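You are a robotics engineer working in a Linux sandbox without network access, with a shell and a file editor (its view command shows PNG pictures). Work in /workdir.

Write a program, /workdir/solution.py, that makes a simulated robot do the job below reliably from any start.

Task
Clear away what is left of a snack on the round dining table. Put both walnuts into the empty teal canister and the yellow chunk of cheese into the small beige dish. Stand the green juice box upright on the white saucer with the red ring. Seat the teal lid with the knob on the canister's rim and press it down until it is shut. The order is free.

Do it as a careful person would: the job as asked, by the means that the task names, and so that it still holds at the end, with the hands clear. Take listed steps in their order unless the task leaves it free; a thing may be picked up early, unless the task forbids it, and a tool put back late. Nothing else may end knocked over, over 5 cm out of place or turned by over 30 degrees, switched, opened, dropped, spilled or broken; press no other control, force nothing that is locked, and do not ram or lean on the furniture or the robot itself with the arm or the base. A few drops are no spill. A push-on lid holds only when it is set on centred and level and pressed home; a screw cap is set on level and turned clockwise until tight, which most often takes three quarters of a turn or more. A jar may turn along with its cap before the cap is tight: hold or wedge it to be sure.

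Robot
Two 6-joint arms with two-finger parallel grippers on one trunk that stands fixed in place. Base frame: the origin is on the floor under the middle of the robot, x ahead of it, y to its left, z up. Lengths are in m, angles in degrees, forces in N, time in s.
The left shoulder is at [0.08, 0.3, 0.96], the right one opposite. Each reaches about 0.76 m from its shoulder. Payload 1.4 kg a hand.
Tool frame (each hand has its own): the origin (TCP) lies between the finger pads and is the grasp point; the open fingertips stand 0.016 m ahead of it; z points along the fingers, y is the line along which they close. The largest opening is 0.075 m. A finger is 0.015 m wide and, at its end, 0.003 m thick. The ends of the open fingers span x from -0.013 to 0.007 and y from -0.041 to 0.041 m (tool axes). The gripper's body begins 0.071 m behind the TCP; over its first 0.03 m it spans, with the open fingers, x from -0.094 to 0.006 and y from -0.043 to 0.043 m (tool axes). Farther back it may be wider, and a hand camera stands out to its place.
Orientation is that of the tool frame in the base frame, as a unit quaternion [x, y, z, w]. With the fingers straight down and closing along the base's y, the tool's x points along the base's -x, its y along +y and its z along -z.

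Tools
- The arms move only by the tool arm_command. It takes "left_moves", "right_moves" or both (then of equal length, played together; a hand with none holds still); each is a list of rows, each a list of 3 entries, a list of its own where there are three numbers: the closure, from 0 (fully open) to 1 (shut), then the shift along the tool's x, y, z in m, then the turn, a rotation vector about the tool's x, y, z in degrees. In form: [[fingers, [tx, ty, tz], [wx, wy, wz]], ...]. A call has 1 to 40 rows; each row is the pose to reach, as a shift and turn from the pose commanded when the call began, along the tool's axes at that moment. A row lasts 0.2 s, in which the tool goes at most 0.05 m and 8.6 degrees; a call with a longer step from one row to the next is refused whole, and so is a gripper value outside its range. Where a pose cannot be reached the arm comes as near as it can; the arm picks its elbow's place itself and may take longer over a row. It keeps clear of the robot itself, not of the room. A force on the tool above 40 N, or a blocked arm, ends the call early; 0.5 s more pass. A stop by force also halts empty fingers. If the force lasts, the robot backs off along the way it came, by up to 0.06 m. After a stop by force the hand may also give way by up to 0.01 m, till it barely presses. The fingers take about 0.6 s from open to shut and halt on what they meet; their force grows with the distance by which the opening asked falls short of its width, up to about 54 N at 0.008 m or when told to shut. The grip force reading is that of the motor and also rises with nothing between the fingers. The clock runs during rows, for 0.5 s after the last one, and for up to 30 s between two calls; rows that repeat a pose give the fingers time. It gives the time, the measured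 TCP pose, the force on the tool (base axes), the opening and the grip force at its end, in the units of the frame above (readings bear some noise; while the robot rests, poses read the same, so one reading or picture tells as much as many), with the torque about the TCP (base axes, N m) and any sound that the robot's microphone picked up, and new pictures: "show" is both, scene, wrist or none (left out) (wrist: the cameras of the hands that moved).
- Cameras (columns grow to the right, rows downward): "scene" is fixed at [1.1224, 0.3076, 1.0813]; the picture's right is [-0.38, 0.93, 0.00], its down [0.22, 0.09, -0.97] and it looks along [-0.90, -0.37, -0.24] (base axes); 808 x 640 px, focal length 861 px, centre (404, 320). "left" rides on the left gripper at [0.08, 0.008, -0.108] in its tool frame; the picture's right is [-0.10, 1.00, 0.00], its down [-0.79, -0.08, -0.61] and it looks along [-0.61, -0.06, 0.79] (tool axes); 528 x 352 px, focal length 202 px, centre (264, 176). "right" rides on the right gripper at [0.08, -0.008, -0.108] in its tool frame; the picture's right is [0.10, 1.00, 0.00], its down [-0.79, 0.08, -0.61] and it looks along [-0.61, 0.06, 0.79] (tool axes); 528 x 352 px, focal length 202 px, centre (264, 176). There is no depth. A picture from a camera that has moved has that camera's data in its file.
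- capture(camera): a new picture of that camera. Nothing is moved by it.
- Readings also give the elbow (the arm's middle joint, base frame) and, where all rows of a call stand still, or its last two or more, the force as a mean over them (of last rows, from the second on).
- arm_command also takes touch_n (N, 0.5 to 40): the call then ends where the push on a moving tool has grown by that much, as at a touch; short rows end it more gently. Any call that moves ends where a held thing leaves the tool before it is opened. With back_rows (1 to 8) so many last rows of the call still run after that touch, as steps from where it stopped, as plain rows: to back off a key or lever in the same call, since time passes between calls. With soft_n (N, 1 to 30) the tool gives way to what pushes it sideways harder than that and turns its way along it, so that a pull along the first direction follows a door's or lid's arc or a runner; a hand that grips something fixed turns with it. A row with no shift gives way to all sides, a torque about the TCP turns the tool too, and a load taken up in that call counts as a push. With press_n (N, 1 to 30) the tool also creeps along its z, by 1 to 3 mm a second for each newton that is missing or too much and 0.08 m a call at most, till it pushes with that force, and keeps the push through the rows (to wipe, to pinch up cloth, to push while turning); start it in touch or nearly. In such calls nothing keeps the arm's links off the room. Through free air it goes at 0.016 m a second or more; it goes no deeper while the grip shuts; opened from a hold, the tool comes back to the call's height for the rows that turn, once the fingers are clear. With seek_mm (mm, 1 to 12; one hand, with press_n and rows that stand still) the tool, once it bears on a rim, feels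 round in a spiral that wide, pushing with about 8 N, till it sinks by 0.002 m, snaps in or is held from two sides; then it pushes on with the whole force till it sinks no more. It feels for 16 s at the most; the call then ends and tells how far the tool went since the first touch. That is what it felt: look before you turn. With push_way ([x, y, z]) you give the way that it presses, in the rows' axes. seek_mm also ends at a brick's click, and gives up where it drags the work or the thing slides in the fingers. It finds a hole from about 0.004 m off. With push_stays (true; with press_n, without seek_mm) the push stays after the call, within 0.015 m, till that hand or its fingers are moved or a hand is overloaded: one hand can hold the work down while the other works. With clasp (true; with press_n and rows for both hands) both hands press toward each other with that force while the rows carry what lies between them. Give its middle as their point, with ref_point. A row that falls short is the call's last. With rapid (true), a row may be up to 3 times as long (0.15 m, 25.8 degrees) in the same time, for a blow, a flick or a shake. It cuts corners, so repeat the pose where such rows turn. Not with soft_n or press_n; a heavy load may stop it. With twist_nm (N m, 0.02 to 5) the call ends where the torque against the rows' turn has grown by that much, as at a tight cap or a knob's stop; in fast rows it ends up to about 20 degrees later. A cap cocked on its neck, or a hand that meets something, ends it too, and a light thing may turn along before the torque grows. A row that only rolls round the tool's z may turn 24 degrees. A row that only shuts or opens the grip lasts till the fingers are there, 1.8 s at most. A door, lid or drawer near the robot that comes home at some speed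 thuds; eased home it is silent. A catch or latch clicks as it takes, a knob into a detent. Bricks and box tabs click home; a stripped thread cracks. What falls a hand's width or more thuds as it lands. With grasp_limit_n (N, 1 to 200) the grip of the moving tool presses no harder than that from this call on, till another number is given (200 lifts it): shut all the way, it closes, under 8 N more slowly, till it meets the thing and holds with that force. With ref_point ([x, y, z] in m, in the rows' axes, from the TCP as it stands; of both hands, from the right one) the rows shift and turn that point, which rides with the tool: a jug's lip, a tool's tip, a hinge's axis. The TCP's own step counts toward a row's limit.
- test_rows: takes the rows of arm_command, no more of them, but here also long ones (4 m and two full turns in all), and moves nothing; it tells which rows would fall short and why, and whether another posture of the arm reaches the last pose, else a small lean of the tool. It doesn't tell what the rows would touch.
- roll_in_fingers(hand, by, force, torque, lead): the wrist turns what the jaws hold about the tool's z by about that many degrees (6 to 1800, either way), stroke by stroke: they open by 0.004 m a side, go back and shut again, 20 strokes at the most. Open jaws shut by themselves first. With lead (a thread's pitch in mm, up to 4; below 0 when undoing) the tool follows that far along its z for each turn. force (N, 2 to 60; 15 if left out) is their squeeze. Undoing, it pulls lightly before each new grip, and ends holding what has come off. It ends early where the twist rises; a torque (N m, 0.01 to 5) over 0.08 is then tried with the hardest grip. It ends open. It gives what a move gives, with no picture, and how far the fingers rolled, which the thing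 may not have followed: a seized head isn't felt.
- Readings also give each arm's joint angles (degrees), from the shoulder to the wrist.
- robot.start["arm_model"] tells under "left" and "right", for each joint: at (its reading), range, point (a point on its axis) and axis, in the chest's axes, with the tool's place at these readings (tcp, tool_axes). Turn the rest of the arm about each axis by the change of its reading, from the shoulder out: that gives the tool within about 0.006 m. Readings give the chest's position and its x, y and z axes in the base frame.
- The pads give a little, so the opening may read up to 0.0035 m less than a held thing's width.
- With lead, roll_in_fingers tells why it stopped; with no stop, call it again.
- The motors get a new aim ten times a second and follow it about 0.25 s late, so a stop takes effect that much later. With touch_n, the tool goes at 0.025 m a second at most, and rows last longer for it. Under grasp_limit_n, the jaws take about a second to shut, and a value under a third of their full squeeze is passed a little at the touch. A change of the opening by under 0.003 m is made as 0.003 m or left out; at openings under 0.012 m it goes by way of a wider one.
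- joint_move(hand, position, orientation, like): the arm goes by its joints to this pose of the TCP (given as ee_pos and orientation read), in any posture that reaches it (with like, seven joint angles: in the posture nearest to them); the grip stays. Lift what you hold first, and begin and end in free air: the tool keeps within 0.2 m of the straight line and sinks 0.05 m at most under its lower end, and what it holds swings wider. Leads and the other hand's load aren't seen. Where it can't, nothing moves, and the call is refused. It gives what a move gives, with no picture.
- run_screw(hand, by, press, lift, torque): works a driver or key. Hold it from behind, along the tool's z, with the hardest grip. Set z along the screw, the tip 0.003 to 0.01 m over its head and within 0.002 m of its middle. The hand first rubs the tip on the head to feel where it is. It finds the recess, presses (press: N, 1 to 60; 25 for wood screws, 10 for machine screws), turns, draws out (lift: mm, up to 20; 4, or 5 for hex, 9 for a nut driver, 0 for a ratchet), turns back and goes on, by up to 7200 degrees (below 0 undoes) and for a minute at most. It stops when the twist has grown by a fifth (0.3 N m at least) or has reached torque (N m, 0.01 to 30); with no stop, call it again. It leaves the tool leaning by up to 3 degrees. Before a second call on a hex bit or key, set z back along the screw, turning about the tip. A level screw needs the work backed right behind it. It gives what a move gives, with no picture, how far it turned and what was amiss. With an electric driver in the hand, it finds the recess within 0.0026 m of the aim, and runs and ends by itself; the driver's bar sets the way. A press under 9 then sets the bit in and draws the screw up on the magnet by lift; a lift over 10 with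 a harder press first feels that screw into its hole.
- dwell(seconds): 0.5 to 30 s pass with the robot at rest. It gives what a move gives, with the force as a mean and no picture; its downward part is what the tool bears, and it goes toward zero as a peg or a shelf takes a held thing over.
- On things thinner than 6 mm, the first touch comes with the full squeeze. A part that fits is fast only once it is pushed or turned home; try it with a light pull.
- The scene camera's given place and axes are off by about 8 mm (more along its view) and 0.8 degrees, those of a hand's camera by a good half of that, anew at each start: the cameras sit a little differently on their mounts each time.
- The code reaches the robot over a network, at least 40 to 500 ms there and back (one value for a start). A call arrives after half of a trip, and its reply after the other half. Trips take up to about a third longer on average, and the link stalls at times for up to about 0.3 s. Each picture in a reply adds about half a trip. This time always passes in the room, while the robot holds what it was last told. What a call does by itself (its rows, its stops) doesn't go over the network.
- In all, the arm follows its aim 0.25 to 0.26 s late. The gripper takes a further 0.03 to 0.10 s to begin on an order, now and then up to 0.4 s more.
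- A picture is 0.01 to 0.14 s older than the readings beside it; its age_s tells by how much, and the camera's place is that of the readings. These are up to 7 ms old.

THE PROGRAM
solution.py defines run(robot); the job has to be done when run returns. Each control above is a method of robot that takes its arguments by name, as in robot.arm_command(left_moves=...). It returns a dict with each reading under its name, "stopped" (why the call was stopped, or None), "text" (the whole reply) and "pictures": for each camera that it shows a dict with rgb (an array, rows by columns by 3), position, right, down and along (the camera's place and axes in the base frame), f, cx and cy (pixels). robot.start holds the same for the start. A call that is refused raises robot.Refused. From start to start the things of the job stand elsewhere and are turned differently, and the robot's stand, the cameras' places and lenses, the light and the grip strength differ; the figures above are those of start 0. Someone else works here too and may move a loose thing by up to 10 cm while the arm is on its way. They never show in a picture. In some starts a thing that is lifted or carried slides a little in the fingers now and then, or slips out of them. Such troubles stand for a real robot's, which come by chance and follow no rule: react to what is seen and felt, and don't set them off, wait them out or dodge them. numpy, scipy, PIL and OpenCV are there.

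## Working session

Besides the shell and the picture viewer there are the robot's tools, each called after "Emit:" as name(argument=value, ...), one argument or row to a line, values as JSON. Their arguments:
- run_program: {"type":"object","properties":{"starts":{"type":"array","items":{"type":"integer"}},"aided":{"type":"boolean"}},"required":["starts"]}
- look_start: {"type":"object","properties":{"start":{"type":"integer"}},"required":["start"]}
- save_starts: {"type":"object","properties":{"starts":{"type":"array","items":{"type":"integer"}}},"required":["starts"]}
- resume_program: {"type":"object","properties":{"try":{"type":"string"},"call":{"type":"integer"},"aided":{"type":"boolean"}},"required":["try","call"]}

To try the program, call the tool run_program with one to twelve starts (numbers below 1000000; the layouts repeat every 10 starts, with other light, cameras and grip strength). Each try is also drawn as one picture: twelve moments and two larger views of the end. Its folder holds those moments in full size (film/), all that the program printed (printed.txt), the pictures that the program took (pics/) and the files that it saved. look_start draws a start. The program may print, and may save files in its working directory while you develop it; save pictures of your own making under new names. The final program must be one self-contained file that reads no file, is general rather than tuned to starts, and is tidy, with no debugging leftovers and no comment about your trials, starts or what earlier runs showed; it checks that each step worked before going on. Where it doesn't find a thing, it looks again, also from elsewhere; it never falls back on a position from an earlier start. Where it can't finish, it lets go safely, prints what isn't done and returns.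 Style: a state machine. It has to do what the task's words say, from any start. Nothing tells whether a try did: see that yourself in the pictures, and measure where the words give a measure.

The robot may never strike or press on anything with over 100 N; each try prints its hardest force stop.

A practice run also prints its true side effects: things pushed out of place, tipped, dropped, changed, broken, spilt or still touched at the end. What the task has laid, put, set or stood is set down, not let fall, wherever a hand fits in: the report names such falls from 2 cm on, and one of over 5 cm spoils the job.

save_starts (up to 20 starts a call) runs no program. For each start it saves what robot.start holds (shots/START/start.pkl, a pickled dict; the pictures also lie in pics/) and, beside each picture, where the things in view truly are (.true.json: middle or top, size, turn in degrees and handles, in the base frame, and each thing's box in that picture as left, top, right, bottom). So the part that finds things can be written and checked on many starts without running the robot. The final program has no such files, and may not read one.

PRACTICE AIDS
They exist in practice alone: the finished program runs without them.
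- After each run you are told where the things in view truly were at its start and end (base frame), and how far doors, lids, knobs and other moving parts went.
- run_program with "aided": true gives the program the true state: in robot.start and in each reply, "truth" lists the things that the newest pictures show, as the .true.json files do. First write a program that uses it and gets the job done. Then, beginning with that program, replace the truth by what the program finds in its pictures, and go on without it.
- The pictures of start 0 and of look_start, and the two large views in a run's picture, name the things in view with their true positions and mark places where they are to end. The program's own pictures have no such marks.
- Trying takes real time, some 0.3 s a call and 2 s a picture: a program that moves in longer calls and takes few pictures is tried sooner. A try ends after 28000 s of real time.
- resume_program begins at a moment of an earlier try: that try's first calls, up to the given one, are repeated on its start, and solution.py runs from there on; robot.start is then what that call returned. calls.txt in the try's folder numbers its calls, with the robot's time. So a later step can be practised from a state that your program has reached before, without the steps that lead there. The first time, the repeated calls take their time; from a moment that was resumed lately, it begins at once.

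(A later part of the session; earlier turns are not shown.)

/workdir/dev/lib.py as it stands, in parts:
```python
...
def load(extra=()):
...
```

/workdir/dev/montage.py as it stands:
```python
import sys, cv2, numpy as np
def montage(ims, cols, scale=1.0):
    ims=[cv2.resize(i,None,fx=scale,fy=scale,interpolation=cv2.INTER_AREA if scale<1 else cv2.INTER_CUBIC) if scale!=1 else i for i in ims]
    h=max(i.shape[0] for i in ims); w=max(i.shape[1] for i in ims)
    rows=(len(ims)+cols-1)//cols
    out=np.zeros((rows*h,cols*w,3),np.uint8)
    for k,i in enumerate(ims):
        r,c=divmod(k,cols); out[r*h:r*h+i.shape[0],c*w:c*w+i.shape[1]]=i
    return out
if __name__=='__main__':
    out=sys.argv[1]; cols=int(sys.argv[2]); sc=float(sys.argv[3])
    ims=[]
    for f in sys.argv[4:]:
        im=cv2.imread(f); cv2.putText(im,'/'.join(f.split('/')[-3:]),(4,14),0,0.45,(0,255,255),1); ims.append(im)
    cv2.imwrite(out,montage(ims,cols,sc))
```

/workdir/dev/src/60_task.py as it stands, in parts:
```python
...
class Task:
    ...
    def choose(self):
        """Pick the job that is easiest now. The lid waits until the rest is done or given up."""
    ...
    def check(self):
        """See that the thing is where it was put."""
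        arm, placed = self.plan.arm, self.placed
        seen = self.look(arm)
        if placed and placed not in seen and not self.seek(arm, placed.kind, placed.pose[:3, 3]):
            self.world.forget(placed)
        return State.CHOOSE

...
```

```bash
cd /workdir; cat > dev/flow.sh <<'E'
#!/bin/sh
# flow.sh RUN...: one-line state flow of runs
for r in "$@"; do echo "$r"; grep -v "follow\|held \|   o0\|   o1\|pressed\|   text\|   stopped" $r/dbg.txt | tail -n +3 | tr '\n' ' ' | sed -E 's/== //g; s/ +/ /g; s/approach \(call ([0-9]+)\) grasp \(call [0-9]+\) carry \(call [0-9]+\) set_down \(call [0-9]+\)/AGCS@\1/g; s/ \(call ([0-9]+)\)/@\1/g; s/choose@[0-9]+ ([a-z ]+) \[/\1[/g; s/check@[0-9]+/ck/g; s/ cost ([0-9.]+) [0-9.]+s/ c\1/g; s/; the commanded pose is now the measured one//g; s/ yaw / y/g; s/ tilt / t/g' | cut -c1-1800; echo; done
E
chmod +x dev/flow.sh; python dev/events.py runs/011_* | cut -c1-150; dev/flow.sh runs/011_start2[27]; grep -h pressed runs/011_*/dbg.txt
```

```text
runs/011_start22
  89:released cheese chunk [ 3.  1. -3.] yaw 166->165 tilt 14
  112:thud
  176:snap
  178:pop
  179:snap
runs/011_start24
  108:SLIDE walnut tool[-5. -5. -2.] base[ 2. -6.  4.] tilt 0->20 gap 33.3 F 16.6
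  115:thud
  130:SLIDE walnut tool[ 7. -0. -0.] base[-6.  1. -3.] tilt 0->15 gap 37.8 F 16.8
  162:snap
runs/011_start25
  66:released juice box [ 3.  1. -5.] yaw 31->31 tilt 0
  90:released cheese chunk [ 0.  2. -1.] yaw 164->161 tilt 7
  107:SLIDE walnut tool[6. 6. 4.] base[-2.  7. -7.] tilt 1->11 gap 29.1 F 16.5
  130:SLIDE walnut tool[-9. -5.  4.] base[ 8. -7.  1.] tilt 1->8 gap 31.6 F 16.5
  154:SLIDE lid tool[ 1. 10. -0.] base[ 2. 10. -0.] tilt 1->2 gap 19.9 F 35.8
  164:snap
runs/011_start27
  57:SLIDE juice box tool[14. -0. 30.] base[ -7.   0. -32.] tilt 0->1 gap 44.4 F 15.0
  60:SLIDE juice box tool[-11.  12.   6.] base[ 1. 17. -3.] tilt 1->2 gap 44.4 F 14.6
  68:released juice box [-1. -1. -6.] yaw -43->-43 tilt 0
  84:SLIDE cheese chunk tool[-5.  6. -1.] base[4. 6. 2.] tilt 1->0 gap 30.1 F 7.0
  222:SLIDE walnut tool[ 5. -3. -5.] base[-7. -1.  2.] tilt 1->26 gap 29.0 F 17.8
  244:STOP stopped in row 5 (left hand): the held thing left the tool; the comman
  244:SLIDE lid tool[17. -0. 25.] base[ -3.   1. -30.] tilt 0->0 gap 0.0 F 46.0
  262:STOP stopped in row 4 (left hand): the held thing left the tool; the comman
  262:released lid [ -1.   1. -25.] yaw -45->-45 tilt 0
  292:snap
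runs/011_start29
  66:released juice box [ 2.  2. -5.] yaw -148->-148 tilt 0
  90:thud
  108:SLIDE walnut tool[ 4. -5. -2.] base[-6. -2. -0.] tilt 0->8 gap 29.7 F 16.3
  140:released cheese chunk [ 2.  0. -3.] yaw 76->73 tilt 9
  174:snap
  176:pop
runs/011_start36
  57:SLIDE juice box tool[17.  1. 30.] base[ -3.   3. -34.] tilt 1->2 gap 35.4 F 8.5
  60:SLIDE juice box tool[-1. -9. -4.] base[-7. -6.  4.] tilt 2->1 gap 35.4 F 10.0
  67:released juice box [ 4. -5. -2.] yaw 136->136 tilt 1
  92:released cheese chunk [ 1.  1. -2.] yaw 14->16 tilt 15
  108:SLIDE walnut tool[ -6. -14.  -6.] base[ -1. -15.   7.] tilt 1->14 gap 28.8 F 16.9
  131:SLIDE walnut tool[ 2. -7. -9.] base[-7. -6.  7.] tilt 0->31 gap 29.3 F 16.6
  138:thud
  167:snap
runs/011_start22
juice box[ 39.9 -20.8] right y35 t18 c1.77 AGCS@46 ck cheese[ 55.4 -29.1] right y-48 t18 c2.14 AGCS@68 ck walnut[ 52.8 -15.6] right y57 t18 c2.24 AGCS@92 ck walnut[40.9 10.7] right y46 t18 c2.96 AGCS@115 ck lid[63. 21.] left y-15 t25 c1.85 approach@138 grasp@143 carry@151 CARRY: the canister is not where it was recover@157 carry@158 set_down@162 press@174 ck choose@182 finish@182 

runs/011_start27
juice box[ 47.4 -30.2] right y10 t18 c2.15 AGCS@46 ck cheese[ 51.1 -41.8] right y37 t18 c2.15 AGCS@71 ck choose@94 survey@94 choose@140 survey@140 walnut[54.1 2. ] left y-35 t25 c2.75 AGCS@185 ck walnut[41.6 10.2] left y-85 t0 c3.65 AGCS@209 ck lid[61.1 24.6] left y-45 t32 c2.22 approach@234 grasp@238 recover@244 lid[61. 24.7] left y-45 t32 c2.24 approach@248 grasp@253 carry@261 recover@262 lid[60.7 24.8] left y-45 t32 c2.30 AGCS@266 press@290 ck choose@298 finish@298 Not done: the cheese 

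pressed 6 [ 3.1 -1.5  9. ] [-0.4 -0.7 -1.  -0.2  0.1 -0.1]
pressed 12 [ 0.4 -0.5 13.6] [-0.4  0.3 -2.9  0.1  0.6 -0.2]
pressed 6 [-1.5  2.2  5.9] [ 0.5 -0.5 -0.6  0.1 -0.2 -0.1]
pressed 12 [-0.7 -0.1 13.6] [ 0.6  0.5 -1.8  0.2  0.2 -0. ]
pressed 6 [-7.2  3.6  0.8] [ 0.2  0.2 -1.3 -0.  -0.1  0.2]
pressed 12 [-1.7  1.9  9.6] [-0.6 -0.1 -2.9  0.   0.4  0. ]
pressed 6 [-0.7 -0.2  9.6] [ 0.6  0.4  0.8  0.  -0.1  0.1]
pressed 12 [-5.   2.2 13.8] [-0.1  0.6 -0.1  0.1  0.1  0. ]
pressed 6 [-4.9  3.5  6.1] [ 0.2  0.2 -1.3 -0.1  0.1 -0. ]
pressed 12 [-5.6  2.8 10.8] [-0.   1.1 -3.   0.1  0.5  0.1]
pressed 6 [-2.1  1.7  7. ] [ 0.2  0.1  0.3 -0.1 -0.1 -0. ]
pressed 12 [-1.   1.7 14.7] [-0.1 -1.  -0.5  0.   0.3  0. ]
```

```bash
cd /workdir; python - <<'E'
import pickle, numpy as np
for s,a,b in ((22,174,183),(29,172,181),(24,160,168)):
    st,log=pickle.load(open(f'runs/011_start{s}/log.pkl','rb')); print(s)
    for i in range(a-1,b):
        n,k,r=log[i]
        if n=='capture': continue
        T={t['name']:t for t in r.get('truth',[]) if t['size'][0]>.1}
        f=lambda t:(t['centre'][:2],t['foot_top_z'],t['tilt']) if t else None
        print(i+1,n,len(k.get('left_moves',[])),r['left_ee_pos'],r['left_force'],r['left_finger_gap'],r.get('heard'),f(T.get('lid')),f(T.get('canister')))
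E
sed -n '/cheese \[/,/== survey/p' runs/011_start27/dbg.txt | grep -v follow | head -24 | cut -c1-150
```

```text
22
174 arm_command 1 [0.5229, 0.0419, 0.9351] [1.2, 0.2, -2.8] 0.0204 None ([0.521, 0.046], [0.885, 0.932], 1) ([0.521, 0.044], [0.74, 0.875], 0)
175 arm_command 9 [0.5225, 0.0404, 0.9204] [3.6, -1.6, 2.6] 0.0202 None ([0.522, 0.045], [0.873, 0.917], 0) ([0.521, 0.044], [0.74, 0.875], 0)
176 arm_command 4 [0.5219, 0.0399, 0.9069] [3.1, -1.5, 9.0] 0.0204 snap ([0.521, 0.045], [0.86, 0.905], 1) ([0.521, 0.045], [0.74, 0.875], 0)
177 arm_command 4 [0.522, 0.0409, 0.9049] [0.4, -0.5, 13.6] 0.0202 None ([0.521, 0.045], [0.86, 0.905], 0) ([0.521, 0.045], [0.74, 0.875], 0)
178 arm_command 5 [0.5221, 0.0399, 0.9093] [1.1, -1.5, -0.9] 0.0204 pop ([0.521, 0.045], [0.861, 0.905], 0) ([0.521, 0.045], [0.74, 0.875], 0)
179 arm_command 2 [0.5222, 0.0401, 0.9093] [5.4, -2.6, 1.8] 0.0324 snap ([0.521, 0.045], [0.86, 0.904], 0) ([0.521, 0.045], [0.74, 0.875], 0)
180 arm_command 5 [0.5216, 0.0399, 0.941] [-7.7, 4.7, -2.9] 0.0324 None ([0.521, 0.045], [0.86, 0.904], 0) ([0.521, 0.045], [0.74, 0.875], 0)
181 dwell 0 [0.5216, 0.0397, 0.9411] [-6.5, 4.2, -2.5] 0.0324 None ([0.521, 0.045], [0.86, 0.904], 0) ([0.521, 0.045], [0.74, 0.875], 0)
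183 arm_command 25 [0.258, 0.482, 0.9995] [-1.2, -1.3, -1.0] 0.0324 None None ([0.521, 0.045], [0.74, 0.875], 0)
29
172 arm_command 1 [0.5308, 0.0349, 0.939] [1.5, -1.2, 0.8] 0.0205 None ([0.53, 0.043], [0.887, 0.932], 0) ([0.532, 0.042], [0.74, 0.875], 0)
173 arm_command 10 [0.5321, 0.0338, 0.9137] [6.2, -3.7, 2.4] 0.0205 None ([0.532, 0.042], [0.862, 0.906], 0) ([0.532, 0.042], [0.74, 0.875], 0)
174 arm_command 4 [0.5309, 0.0338, 0.9097] [-4.9, 3.5, 6.1] 0.0205 snap ([0.532, 0.042], [0.861, 0.905], 0) ([0.532, 0.042], [0.74, 0.875], 0)
175 arm_command 4 [0.5307, 0.0347, 0.9079] [-5.6, 2.8, 10.8] 0.0205 None ([0.532, 0.042], [0.861, 0.905], 0) ([0.532, 0.042], [0.74, 0.875], 0)
176 arm_command 5 [0.5305, 0.0344, 0.9122] [-8.9, 5.1, -4.5] 0.0205 pop ([0.53, 0.043], [0.861, 0.906], 0) ([0.531, 0.043], [0.74, 0.875], 0)
177 arm_command 2 [0.5317, 0.0342, 0.9141] [-1.5, 1.9, -1.5] 0.0324 None ([0.531, 0.043], [0.862, 0.906], 0) ([0.531, 0.043], [0.74, 0.875], 0)
178 arm_command 5 [0.5308, 0.0346, 0.9459] [-11.0, 7.0, -3.3] 0.0324 None ([0.531, 0.043], [0.862, 0.906], 0) ([0.531, 0.043], [0.74, 0.875], 0)
179 dwell 0 [0.5307, 0.0341, 0.9462] [-5.4, 3.2, -1.4] 0.0324 None ([0.531, 0.043], [0.862, 0.906], 0) ([0.531, 0.043], [0.74, 0.875], 0)
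181 arm_command 25 [0.2585, 0.4874, 0.9983] [-1.9, -3.1, -2.7] 0.0324 None None ([0.531, 0.043], [0.74, 0.875], 0)
24
161 arm_command 9 [0.4561, 0.1693, 0.9067] [2.8, 0.3, 3.6] 0.0205 None ([0.459, 0.171], [0.861, 0.907], 1) ([0.46, 0.171], [0.74, 0.875], 0)
162 arm_command 4 [0.456, 0.1693, 0.9046] [-1.5, 2.2, 5.9] 0.0205 snap ([0.459, 0.171], [0.861, 0.905], 0) ([0.459, 0.171], [0.74, 0.875], 0)
163 arm_command 4 [0.4561, 0.1703, 0.9033] [-0.7, -0.1, 13.6] 0.0205 None ([0.459, 0.171], [0.861, 0.905], 0) ([0.459, 0.171], [0.74, 0.875], 0)
164 arm_command 5 [0.4567, 0.1701, 0.906] [0.5, 0.6, -0.3] 0.0205 None ([0.459, 0.171], [0.861, 0.905], 0) ([0.459, 0.171], [0.74, 0.875], 0)
165 arm_command 2 [0.4568, 0.1707, 0.9067] [1.5, 0.2, 0.1] 0.0325 None ([0.459, 0.171], [0.861, 0.905], 0) ([0.459, 0.171], [0.74, 0.875], 0)
166 arm_command 5 [0.4561, 0.1705, 0.937] [0.8, 0.7, -1.9] 0.0325 None ([0.459, 0.171], [0.861, 0.905], 0) ([0.459, 0.171], [0.74, 0.875], 0)
167 dwell 0 [0.4562, 0.1704, 0.9372] [0.0, 0.4, -2.7] 0.0325 None ([0.459, 0.171], [0.861, 0.905], 0) ([0.459, 0.171], [0.74, 0.875], 0)
   cheese [ 51.1 -41.8] right yaw 37 tilt 18 cost 2.15 4.2s
== approach (call 71)
   o020 right wob [ 0.4  0.3 -0.3] canister(18.6,-0.5) saucer(18.9,-2.4) cheese(21.2,-4.8,0°) walnut(18.6,-1.5,-2°) walnut(21.1,-0.9,-18°) dish(19.3,-
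== grasp (call 75)
   o021 right wob [-0.  -0.   0.1] canister(18.7,-0.5) saucer(19.0,-2.3) cheese(21.2,-4.6,0°) walnut(18.8,-1.6,-2°) walnut(21.4,-0.8,-16°) juice box(1
   held fit d [-2.3  0.2 -2.7] [-0.1  0.3 -0.2] lean 0.7 z 26.8 gap 30.1 cheese(22.1,-4.0,0°) [([0.767, 0.808], 1)]
   o022 right wob [0.2 0.8 0. ] canister(18.8,-0.5) lid@0.611,0.246 saucer(19.1,-2.4) walnut(18.9,-1.6,-2°) walnut(21.5,-0.8,-11°) dish(19.5,-3.8) doi
== carry (call 83)
   held same d [0. 0. 0.] [0. 0. 0.] lean 0.3 z 53.0 gap 30.1 cheese(21.8,-2.2,1°) [([0.792, 0.833], 0)]
   o023 right wob [-0.4 -0.7 -0.3] saucer(18.9,-1.9) dish(19.4,-3.4) juice box(19.3,-0.3,-1°)
== set_down (call 86)
   held same d [0. 0. 0.] [0. 0. 0.] lean 0.2 z 44.9 gap 30.1 cheese(20.7,-2.2,-0°) [([0.784, 0.825], 0)]
   o024 right wob [ 0.1 -0.1 -0. ] saucer(18.7,-2.0) juice box(19.4,-0.4,-2°)
== check (call 92)
   o025 right wob [-0.1 -0.7 -0. ] saucer(18.6,-1.8) juice box(19.6,-0.3,-2°) cheese(20.0,-3.8,-0°)
== choose (call 94)
== survey (call 94)
```

```bash
cd /workdir; grep -n "o0[0-9]* left" runs/011_start22/dbg.txt | sed -n '3,9p' | cut -c1-120; python dev/montage.py /tmp/m.png 3 0.45 runs/011_start27/o0{23,24,25,35}.jpg runs/011_start22/o04{1,2}.jpg
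```

```text
112:   o040 left wob [-0.5  0.3 -0.2] canister(0.6,0.5) doily@0.715,-0.281
116:   o041 left wob [-0.2  0.2 -0.5] saucer(-0.7,0.6) dish(-2.2,-0.2) doily(-8.4,-0.2) juice box(-4.6,12.7,-8°) cheese(
119:   o042 left wob [-1.1  0.8  0.2] canister(0.7,0.4) cheese(-2.3,-1.1,2°)
125:   o043 left wob [-0.7 -1.  -0.2] canister(0.7,0.6) saucer(-0.5,0.6) dish(-1.8,-0.2) doily(-8.1,-0.3) juice box(-4.4
129:   o044 left wob [-0.6 -0.9  0. ] saucer(-0.4,0.6) doily(-8.0,-0.4) juice box(-4.4,12.7,-9°) cheese(-1.6,-1.2,2°)
132:   o045 left wob [-0.4 -0.6  0.1] saucer(-0.3,0.6) dish(-1.5,-0.2) doily(-7.9,-0.5) juice box(-4.4,12.8,-10°) cheese
151:   o046 left wob [ 0.1 -0.   0.3] saucer(-0.3,0.7) doily(-8.0,-0.6) juice box(-4.6,13.1,-10°) cheese(-1.5,-1.2,3°) l
```

View /tmp/m.png

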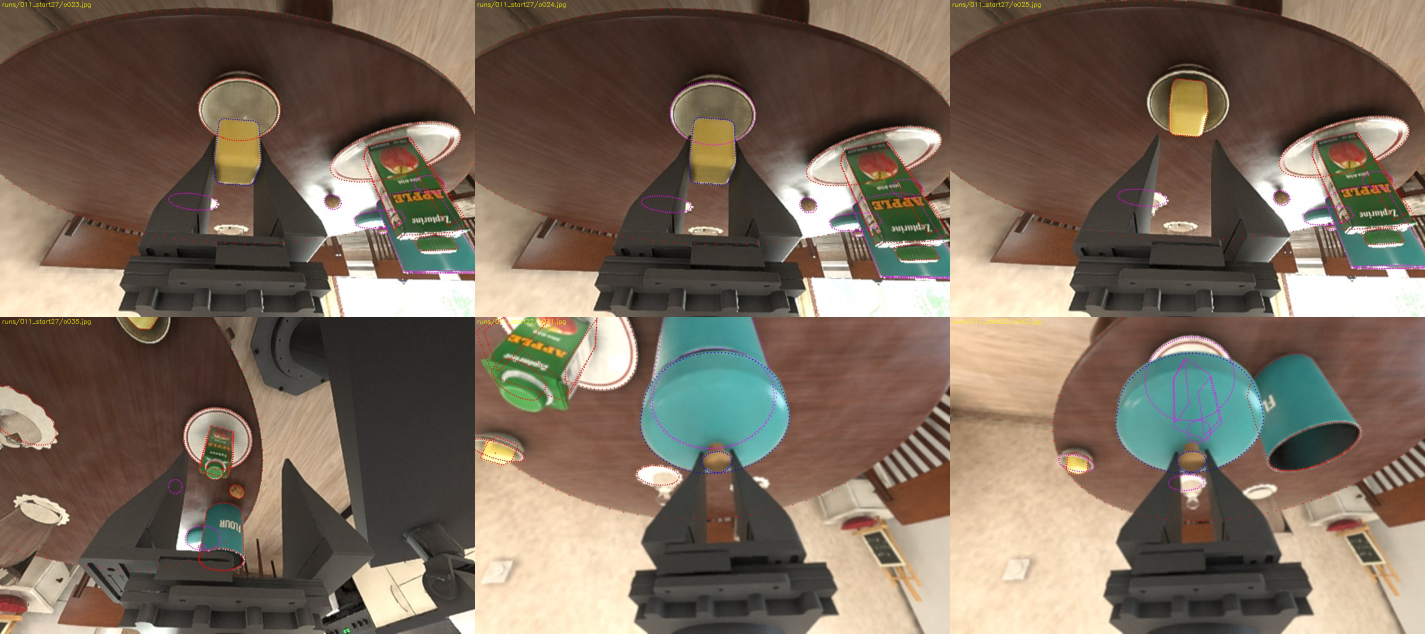

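```bash
cd /workdir/dev; wc -l src/*; cat src/00_head.py src/10_shapes.py
```

```text
  135 src/00_head.py
  110 src/10_shapes.py
  402 src/20_vision.py
   90 src/30_arm.py
  126 src/35_motion.py
  236 src/40_world.py
  275 src/50_plan.py
  390 src/60_task.py
 1764 total
"""Clear a snack from the round dining table with two arms.

The walnuts go into the canister, the cheese into the dish, the juice box onto
the saucer, and the lid is pressed onto the canister.

The hand cameras find the things by fitting their outlines. The same outlines,
with the table's edge and the fingers, calibrate each arm and camera while the
robot works. A state machine picks one job at a time, looks before it grips and
before it lets go, and checks each result.
"""

from dataclasses import dataclass, field, replace
from enum import Enum, auto
from functools import cache
from itertools import pairwise, product

import cv2
import numpy as np
from scipy.spatial.transform import Rotation

TABLE_Z = 0.74
TABLE_RADIUS = 0.49
FULL_GAP = 0.075
UP = np.array([0.0, 0.0, 1.0])
EYE = np.eye(3)


# ---------------------------------------------------------------- geometry

def cross(a, b):
    """Cross product along the last axis; quicker than numpy's on small arrays."""
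    return a[..., [1, 2, 0]] * b[..., [2, 0, 1]] - a[..., [2, 0, 1]] * b[..., [1, 2, 0]]


def turn(vector):
    """Rotation matrix of a rotation vector."""
    return cv2.Rodrigues(np.asarray(vector, float))[0]


def turn_vector(matrix):
    return Rotation.from_matrix(matrix).as_rotvec()


def make_pose(position, rotation=EYE):
    pose = np.eye(4)
    pose[:3, :3], pose[:3, 3] = rotation, position
    return pose


def inverse(pose):
    return make_pose(-pose[:3, :3].T @ pose[:3, 3], pose[:3, :3].T)


def transform(pose, points):
    return points @ pose[:3, :3].T + pose[:3, 3]


def shifted(pose, shift):
    return make_pose(pose[:3, 3] + shift, pose[:3, :3])


def nudged(pose, step):
    """The pose after a shift and a turn about its own origin, both in base axes."""
    return make_pose(pose[:3, 3] + step[:3], turn(step[3:]) @ pose[:3, :3])


def step_between(start, end):
    return np.r_[end[:3, 3] - start[:3, 3], turn_vector(end[:3, :3] @ start[:3, :3].T)]


def on_table(x, y, yaw=0.0):
    return make_pose([x, y, TABLE_Z], turn(UP * yaw))


def tool_pose(position, yaw, tilt):
    """Fingers down, leaning forward by tilt and facing along yaw."""
    fingers_down = np.diag([-1.0, 1.0, -1.0])
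    return make_pose(position, turn(UP * yaw) @ turn([0, -tilt, 0]) @ fingers_down)


def yaw_of(pose):
    """Heading of a tool or thing, taken from its level y axis."""
    return np.arctan2(-pose[0, 1], pose[1, 1])


def heading(yaw):
    return np.array([np.cos(yaw), np.sin(yaw), 0.0])


def lean_of(pose):
    """Angle between a thing's own z axis and the vertical."""
    return np.arccos(np.clip(pose[2, 2], -1, 1))


def wrapped(angle, period=2 * np.pi):
    return (angle + period / 2) % period - period / 2


def flat_distance(a, b):
    return np.linalg.norm(a[:2, 3] - b[:2, 3])


def line(start, end, pace):
    """Poses from one to another, easing in and out, at most a pace or 6 degrees apart."""
    step = step_between(start, end)
    count = 1 + int(1.6 * max(np.linalg.norm(step[:3]) / pace, np.linalg.norm(step[3:]) / np.radians(6), 1))
    return [nudged(start, step * (1 - np.cos(np.pi * k / count)) / 2) for k in range(1, count + 1)]


def lathe(profile, count=48):
    """Points of a body of revolution, from (radius, height) pairs."""
    angle = np.linspace(0, 2 * np.pi, count, endpoint=False)
    return np.vstack([np.c_[r * np.cos(angle), r * np.sin(angle), np.full(count, z)]
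                      for r, z in profile])


def ball(count=240):
    index = np.arange(count) + 0.5
    z = 1 - 2 * index / count
    angle = index * np.pi * (3 - np.sqrt(5))
    return np.c_[np.sqrt(1 - z * z) * np.cos(angle), np.sqrt(1 - z * z) * np.sin(angle), z]


def rounded_box(size, radius):
    """A box with rounded edges that stands on z = 0."""
    unit = ball()
    return unit * radius + np.sign(unit) * (np.array(size) / 2 - radius) + UP * size[2] / 2


def lattice(low, high, spacing):
    """Points that fill a box."""
    axes = [np.linspace(a, b, int(np.ceil((b - a) / spacing)) + 1) for a, b in zip(low, high)]
    return np.array(list(product(*axes)))


# ------------------------------------------------------------------ shapes

@dataclass(eq=False)
class Part:
    """A convex piece of a thing whose outline shows against its surroundings."""
    points: np.ndarray
    colour: str
    roughness: float = 0.0004   # how far the real outline may stray from this one
    halo: float = 0.0           # pixels by which its edge seems to lie farther out
    facing: np.ndarray = None   # outward normal, where it is a flat patch


@dataclass(eq=False)
class Kind:
    """A sort of thing. Its frame has its origin under its middle, where it stands."""
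    name: str
    parts: list
    fill: str               # colour of the pixels inside the first part's outline
    solids: list            # upright prisms round it: half length, half width, rounding, height
    clarity: float          # share of its outline that has to show as an edge for it to be found
    period: float = 0.0     # turn after which it looks the same; 0 where it is round
    floor: float = None     # height at which it bears what is put in or on it
    grip: tuple = None      # where the fingers take it, and its widths along x and y there
    squeeze: float = 0.0
    mass: float = 0.0

    @property
    def radius(self):
        return max(np.hypot(a, b) + rounding for a, b, rounding, _ in self.solids)

    @property
    def height(self):
        return max(solid[3] for solid in self.solids)

    def points(self):
        return np.vstack([part.points for part in self.parts])


def carton_parts():
    """The juice box: its bulging body, its cap and the white labels on its narrow sides."""
    corners = np.array(list(product((-1, 1), repeat=2)))
    body = np.vstack([np.c_[corners * half, np.full(4, z)] for half, z in
                      (((0.0226, 0.0172), 0.0), ((0.0236, 0.0182), 0.05), ((0.0238, 0.0180), 0.104))])
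    labels = [Part(np.array([(0.0232 * side, y, z) for y in (-0.0158, 0.0158) for z in (0.002, 0.098)]),
                   "label", 0.001, facing=side * EYE[0]) for side in (1, -1)]
    return [Part(body, "green", 0.0008), Part(lathe([(0.0135, 0.111), (0.0135, 0.121)], 24), "green"), *labels]


TABLE = Kind("table", [Part(lathe([(TABLE_RADIUS - 0.002, 0), (TABLE_RADIUS + 0.002, -0.007)], 180),
                            "wood", 0.003)], "wood", [(0, 0, TABLE_RADIUS, 0)], 0.0)
CANISTER = Kind("canister", [Part(lathe([(0.051, 0), (0.053, 0.002), (0.053, 0.1345)], 64), "teal"),
                             Part(lathe([(0.0514, 0.1345)], 64), "steel", 0.0006)],
                "tin", [(0, 0, 0.053, 0.135)], 0.45)
SAUCER = Kind("saucer", [Part(lathe([(0.068, 0.0162)], 64), "pale", halo=0.5)],
              "pale", [(0, 0, 0.068, 0.018)], 0.55, floor=0.004)
DISH = Kind("dish", [Part(lathe([(0.036, 0.0308)]), "pale", halo=0.3)],
            "pale", [(0, 0, 0.036, 0.031)], 0.65, floor=0.0105)
# The glass ornaments hardly show, so each doily stands for what is on it.
DOILY = Kind("doily", [Part(lathe([(0.058, 0.002)]), "pale", 0.004)], "pale", [(0, 0, 0.055, 0.09)], 0.45)
JUICE = Kind("juice box", carton_parts(), "carton", [(0.024, 0.019, 0, 0.11), (0, 0, 0.014, 0.121)], 0.42, np.pi,
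             grip=((0, 0, 0.086), 0.048, 0.037), squeeze=12, mass=0.2)
LID = Kind("lid", [Part(lathe([(0.0558, 0), (0.0558, 0.015), (0.050, 0.020), (0.03, 0.024)], 64), "teal"),
                   Part(ball() * [0.011, 0.011, 0.006] + UP * 0.038, "nut")],
           "teal", [(0, 0, 0.056, 0.025), (0, 0, 0.011, 0.044)], 0.5,
           grip=((0, 0, 0.045), 0.022, 0.022), squeeze=40, mass=0.05)
CHEESE = Kind("cheese", [Part(rounded_box([0.034, 0.0305, 0.0408], 0.005), "yellow")],
              "yellow", [(0.013, 0.011, 0.004, 0.041)], 0.6, np.pi,
              grip=((0, 0, 0.031), 0.034, 0.030), squeeze=4, mass=0.04)
WALNUT = Kind("walnut", [Part(ball() * [0.0193, 0.0155, 0.0148] + UP * 0.0148, "nut", 0.0008)],
              "nut", [(0.004, 0, 0.016, 0.029)], 0.62, np.pi,
              grip=((0, 0, 0.0205), 0.039, 0.031), squeeze=20, mass=0.01)
SPOT = Kind("free place", [], "wood", [(0, 0, 0, 0)], 0.0, floor=0.0005)
KINDS = (CANISTER, JUICE, LID, SAUCER, CHEESE, WALNUT, DISH, DOILY)
DESTINATIONS = {WALNUT: CANISTER, CHEESE: DISH, JUICE: SAUCER, LID: CANISTER}
LID_SEAT = 0.1205                   # height of the shut lid's lower edge
SAUCER_RING = (0.0595, 0.0135)      # radius and height of the red ring

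PAD_MIDDLE = np.array([-0.003, 0.0, 0.0])      # in the tool frame
# A finger's outline as its hand's camera sees it: x, y beyond the inner face, z.
FINGER_OUTLINE = np.array([
    (0.0079, 0.0216, -0.050), (0.0077, 0.0135, -0.030), (0.0071, 0.0067, -0.012),
    (0.0067, 0.0023, 0.014), (0.0032, 0.0, 0.016), (-0.005, 0.0, 0.016),
    (-0.0188, 0.0, 0.0), (-0.0333, 0.0, -0.020)])
# A finger's sections: z, least x, greatest x, thickness.
FINGER_SECTIONS = np.array([
    (-0.070, -0.094, 0.010, 0.027), (-0.052, -0.094, 0.010, 0.025), (-0.041, -0.092, 0.009, 0.019),
    (-0.031, -0.052, 0.008, 0.014), (-0.020, -0.035, 0.008, 0.010), (0.0, -0.019, 0.007, 0.005),
    (0.016, -0.005, 0.006, 0.002)])


@cache
def finger_points(gap, sign):
    """Points on the edges of one finger, in the tool frame."""
    points = []
    for z in np.linspace(-0.070, 0.016, 16):
        low, high, thick = (np.interp(z, FINGER_SECTIONS[:, 0], FINGER_SECTIONS[:, k]) for k in (1, 2, 3))
        for x in np.linspace(low, high, 2 + int((high - low) / 0.018)):
            points += [(x, gap / 2, z), (x, gap / 2 + thick, z)]
    return np.array(points) * [1, sign, 1]


def balls(points, radius):
    return np.c_[points, np.full(len(points), radius)]


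# The rest of the hand as balls (x, y, z, radius): body, wrist, the camera's stalk and the camera.
HAND_BALLS = np.vstack([balls(lattice((-0.084, -0.034, -0.095), (-0.002, 0.034, -0.081), 0.018), 0.012),
                        balls(lattice((-0.044, 0, -0.17), (-0.044, 0, -0.12), 0.02), 0.035),
                        balls(lattice((0.0, 0, -0.113), (0.07, 0, -0.113), 0.015), 0.013),
                        balls([(0.086, 0, -0.114)], 0.026)])
```

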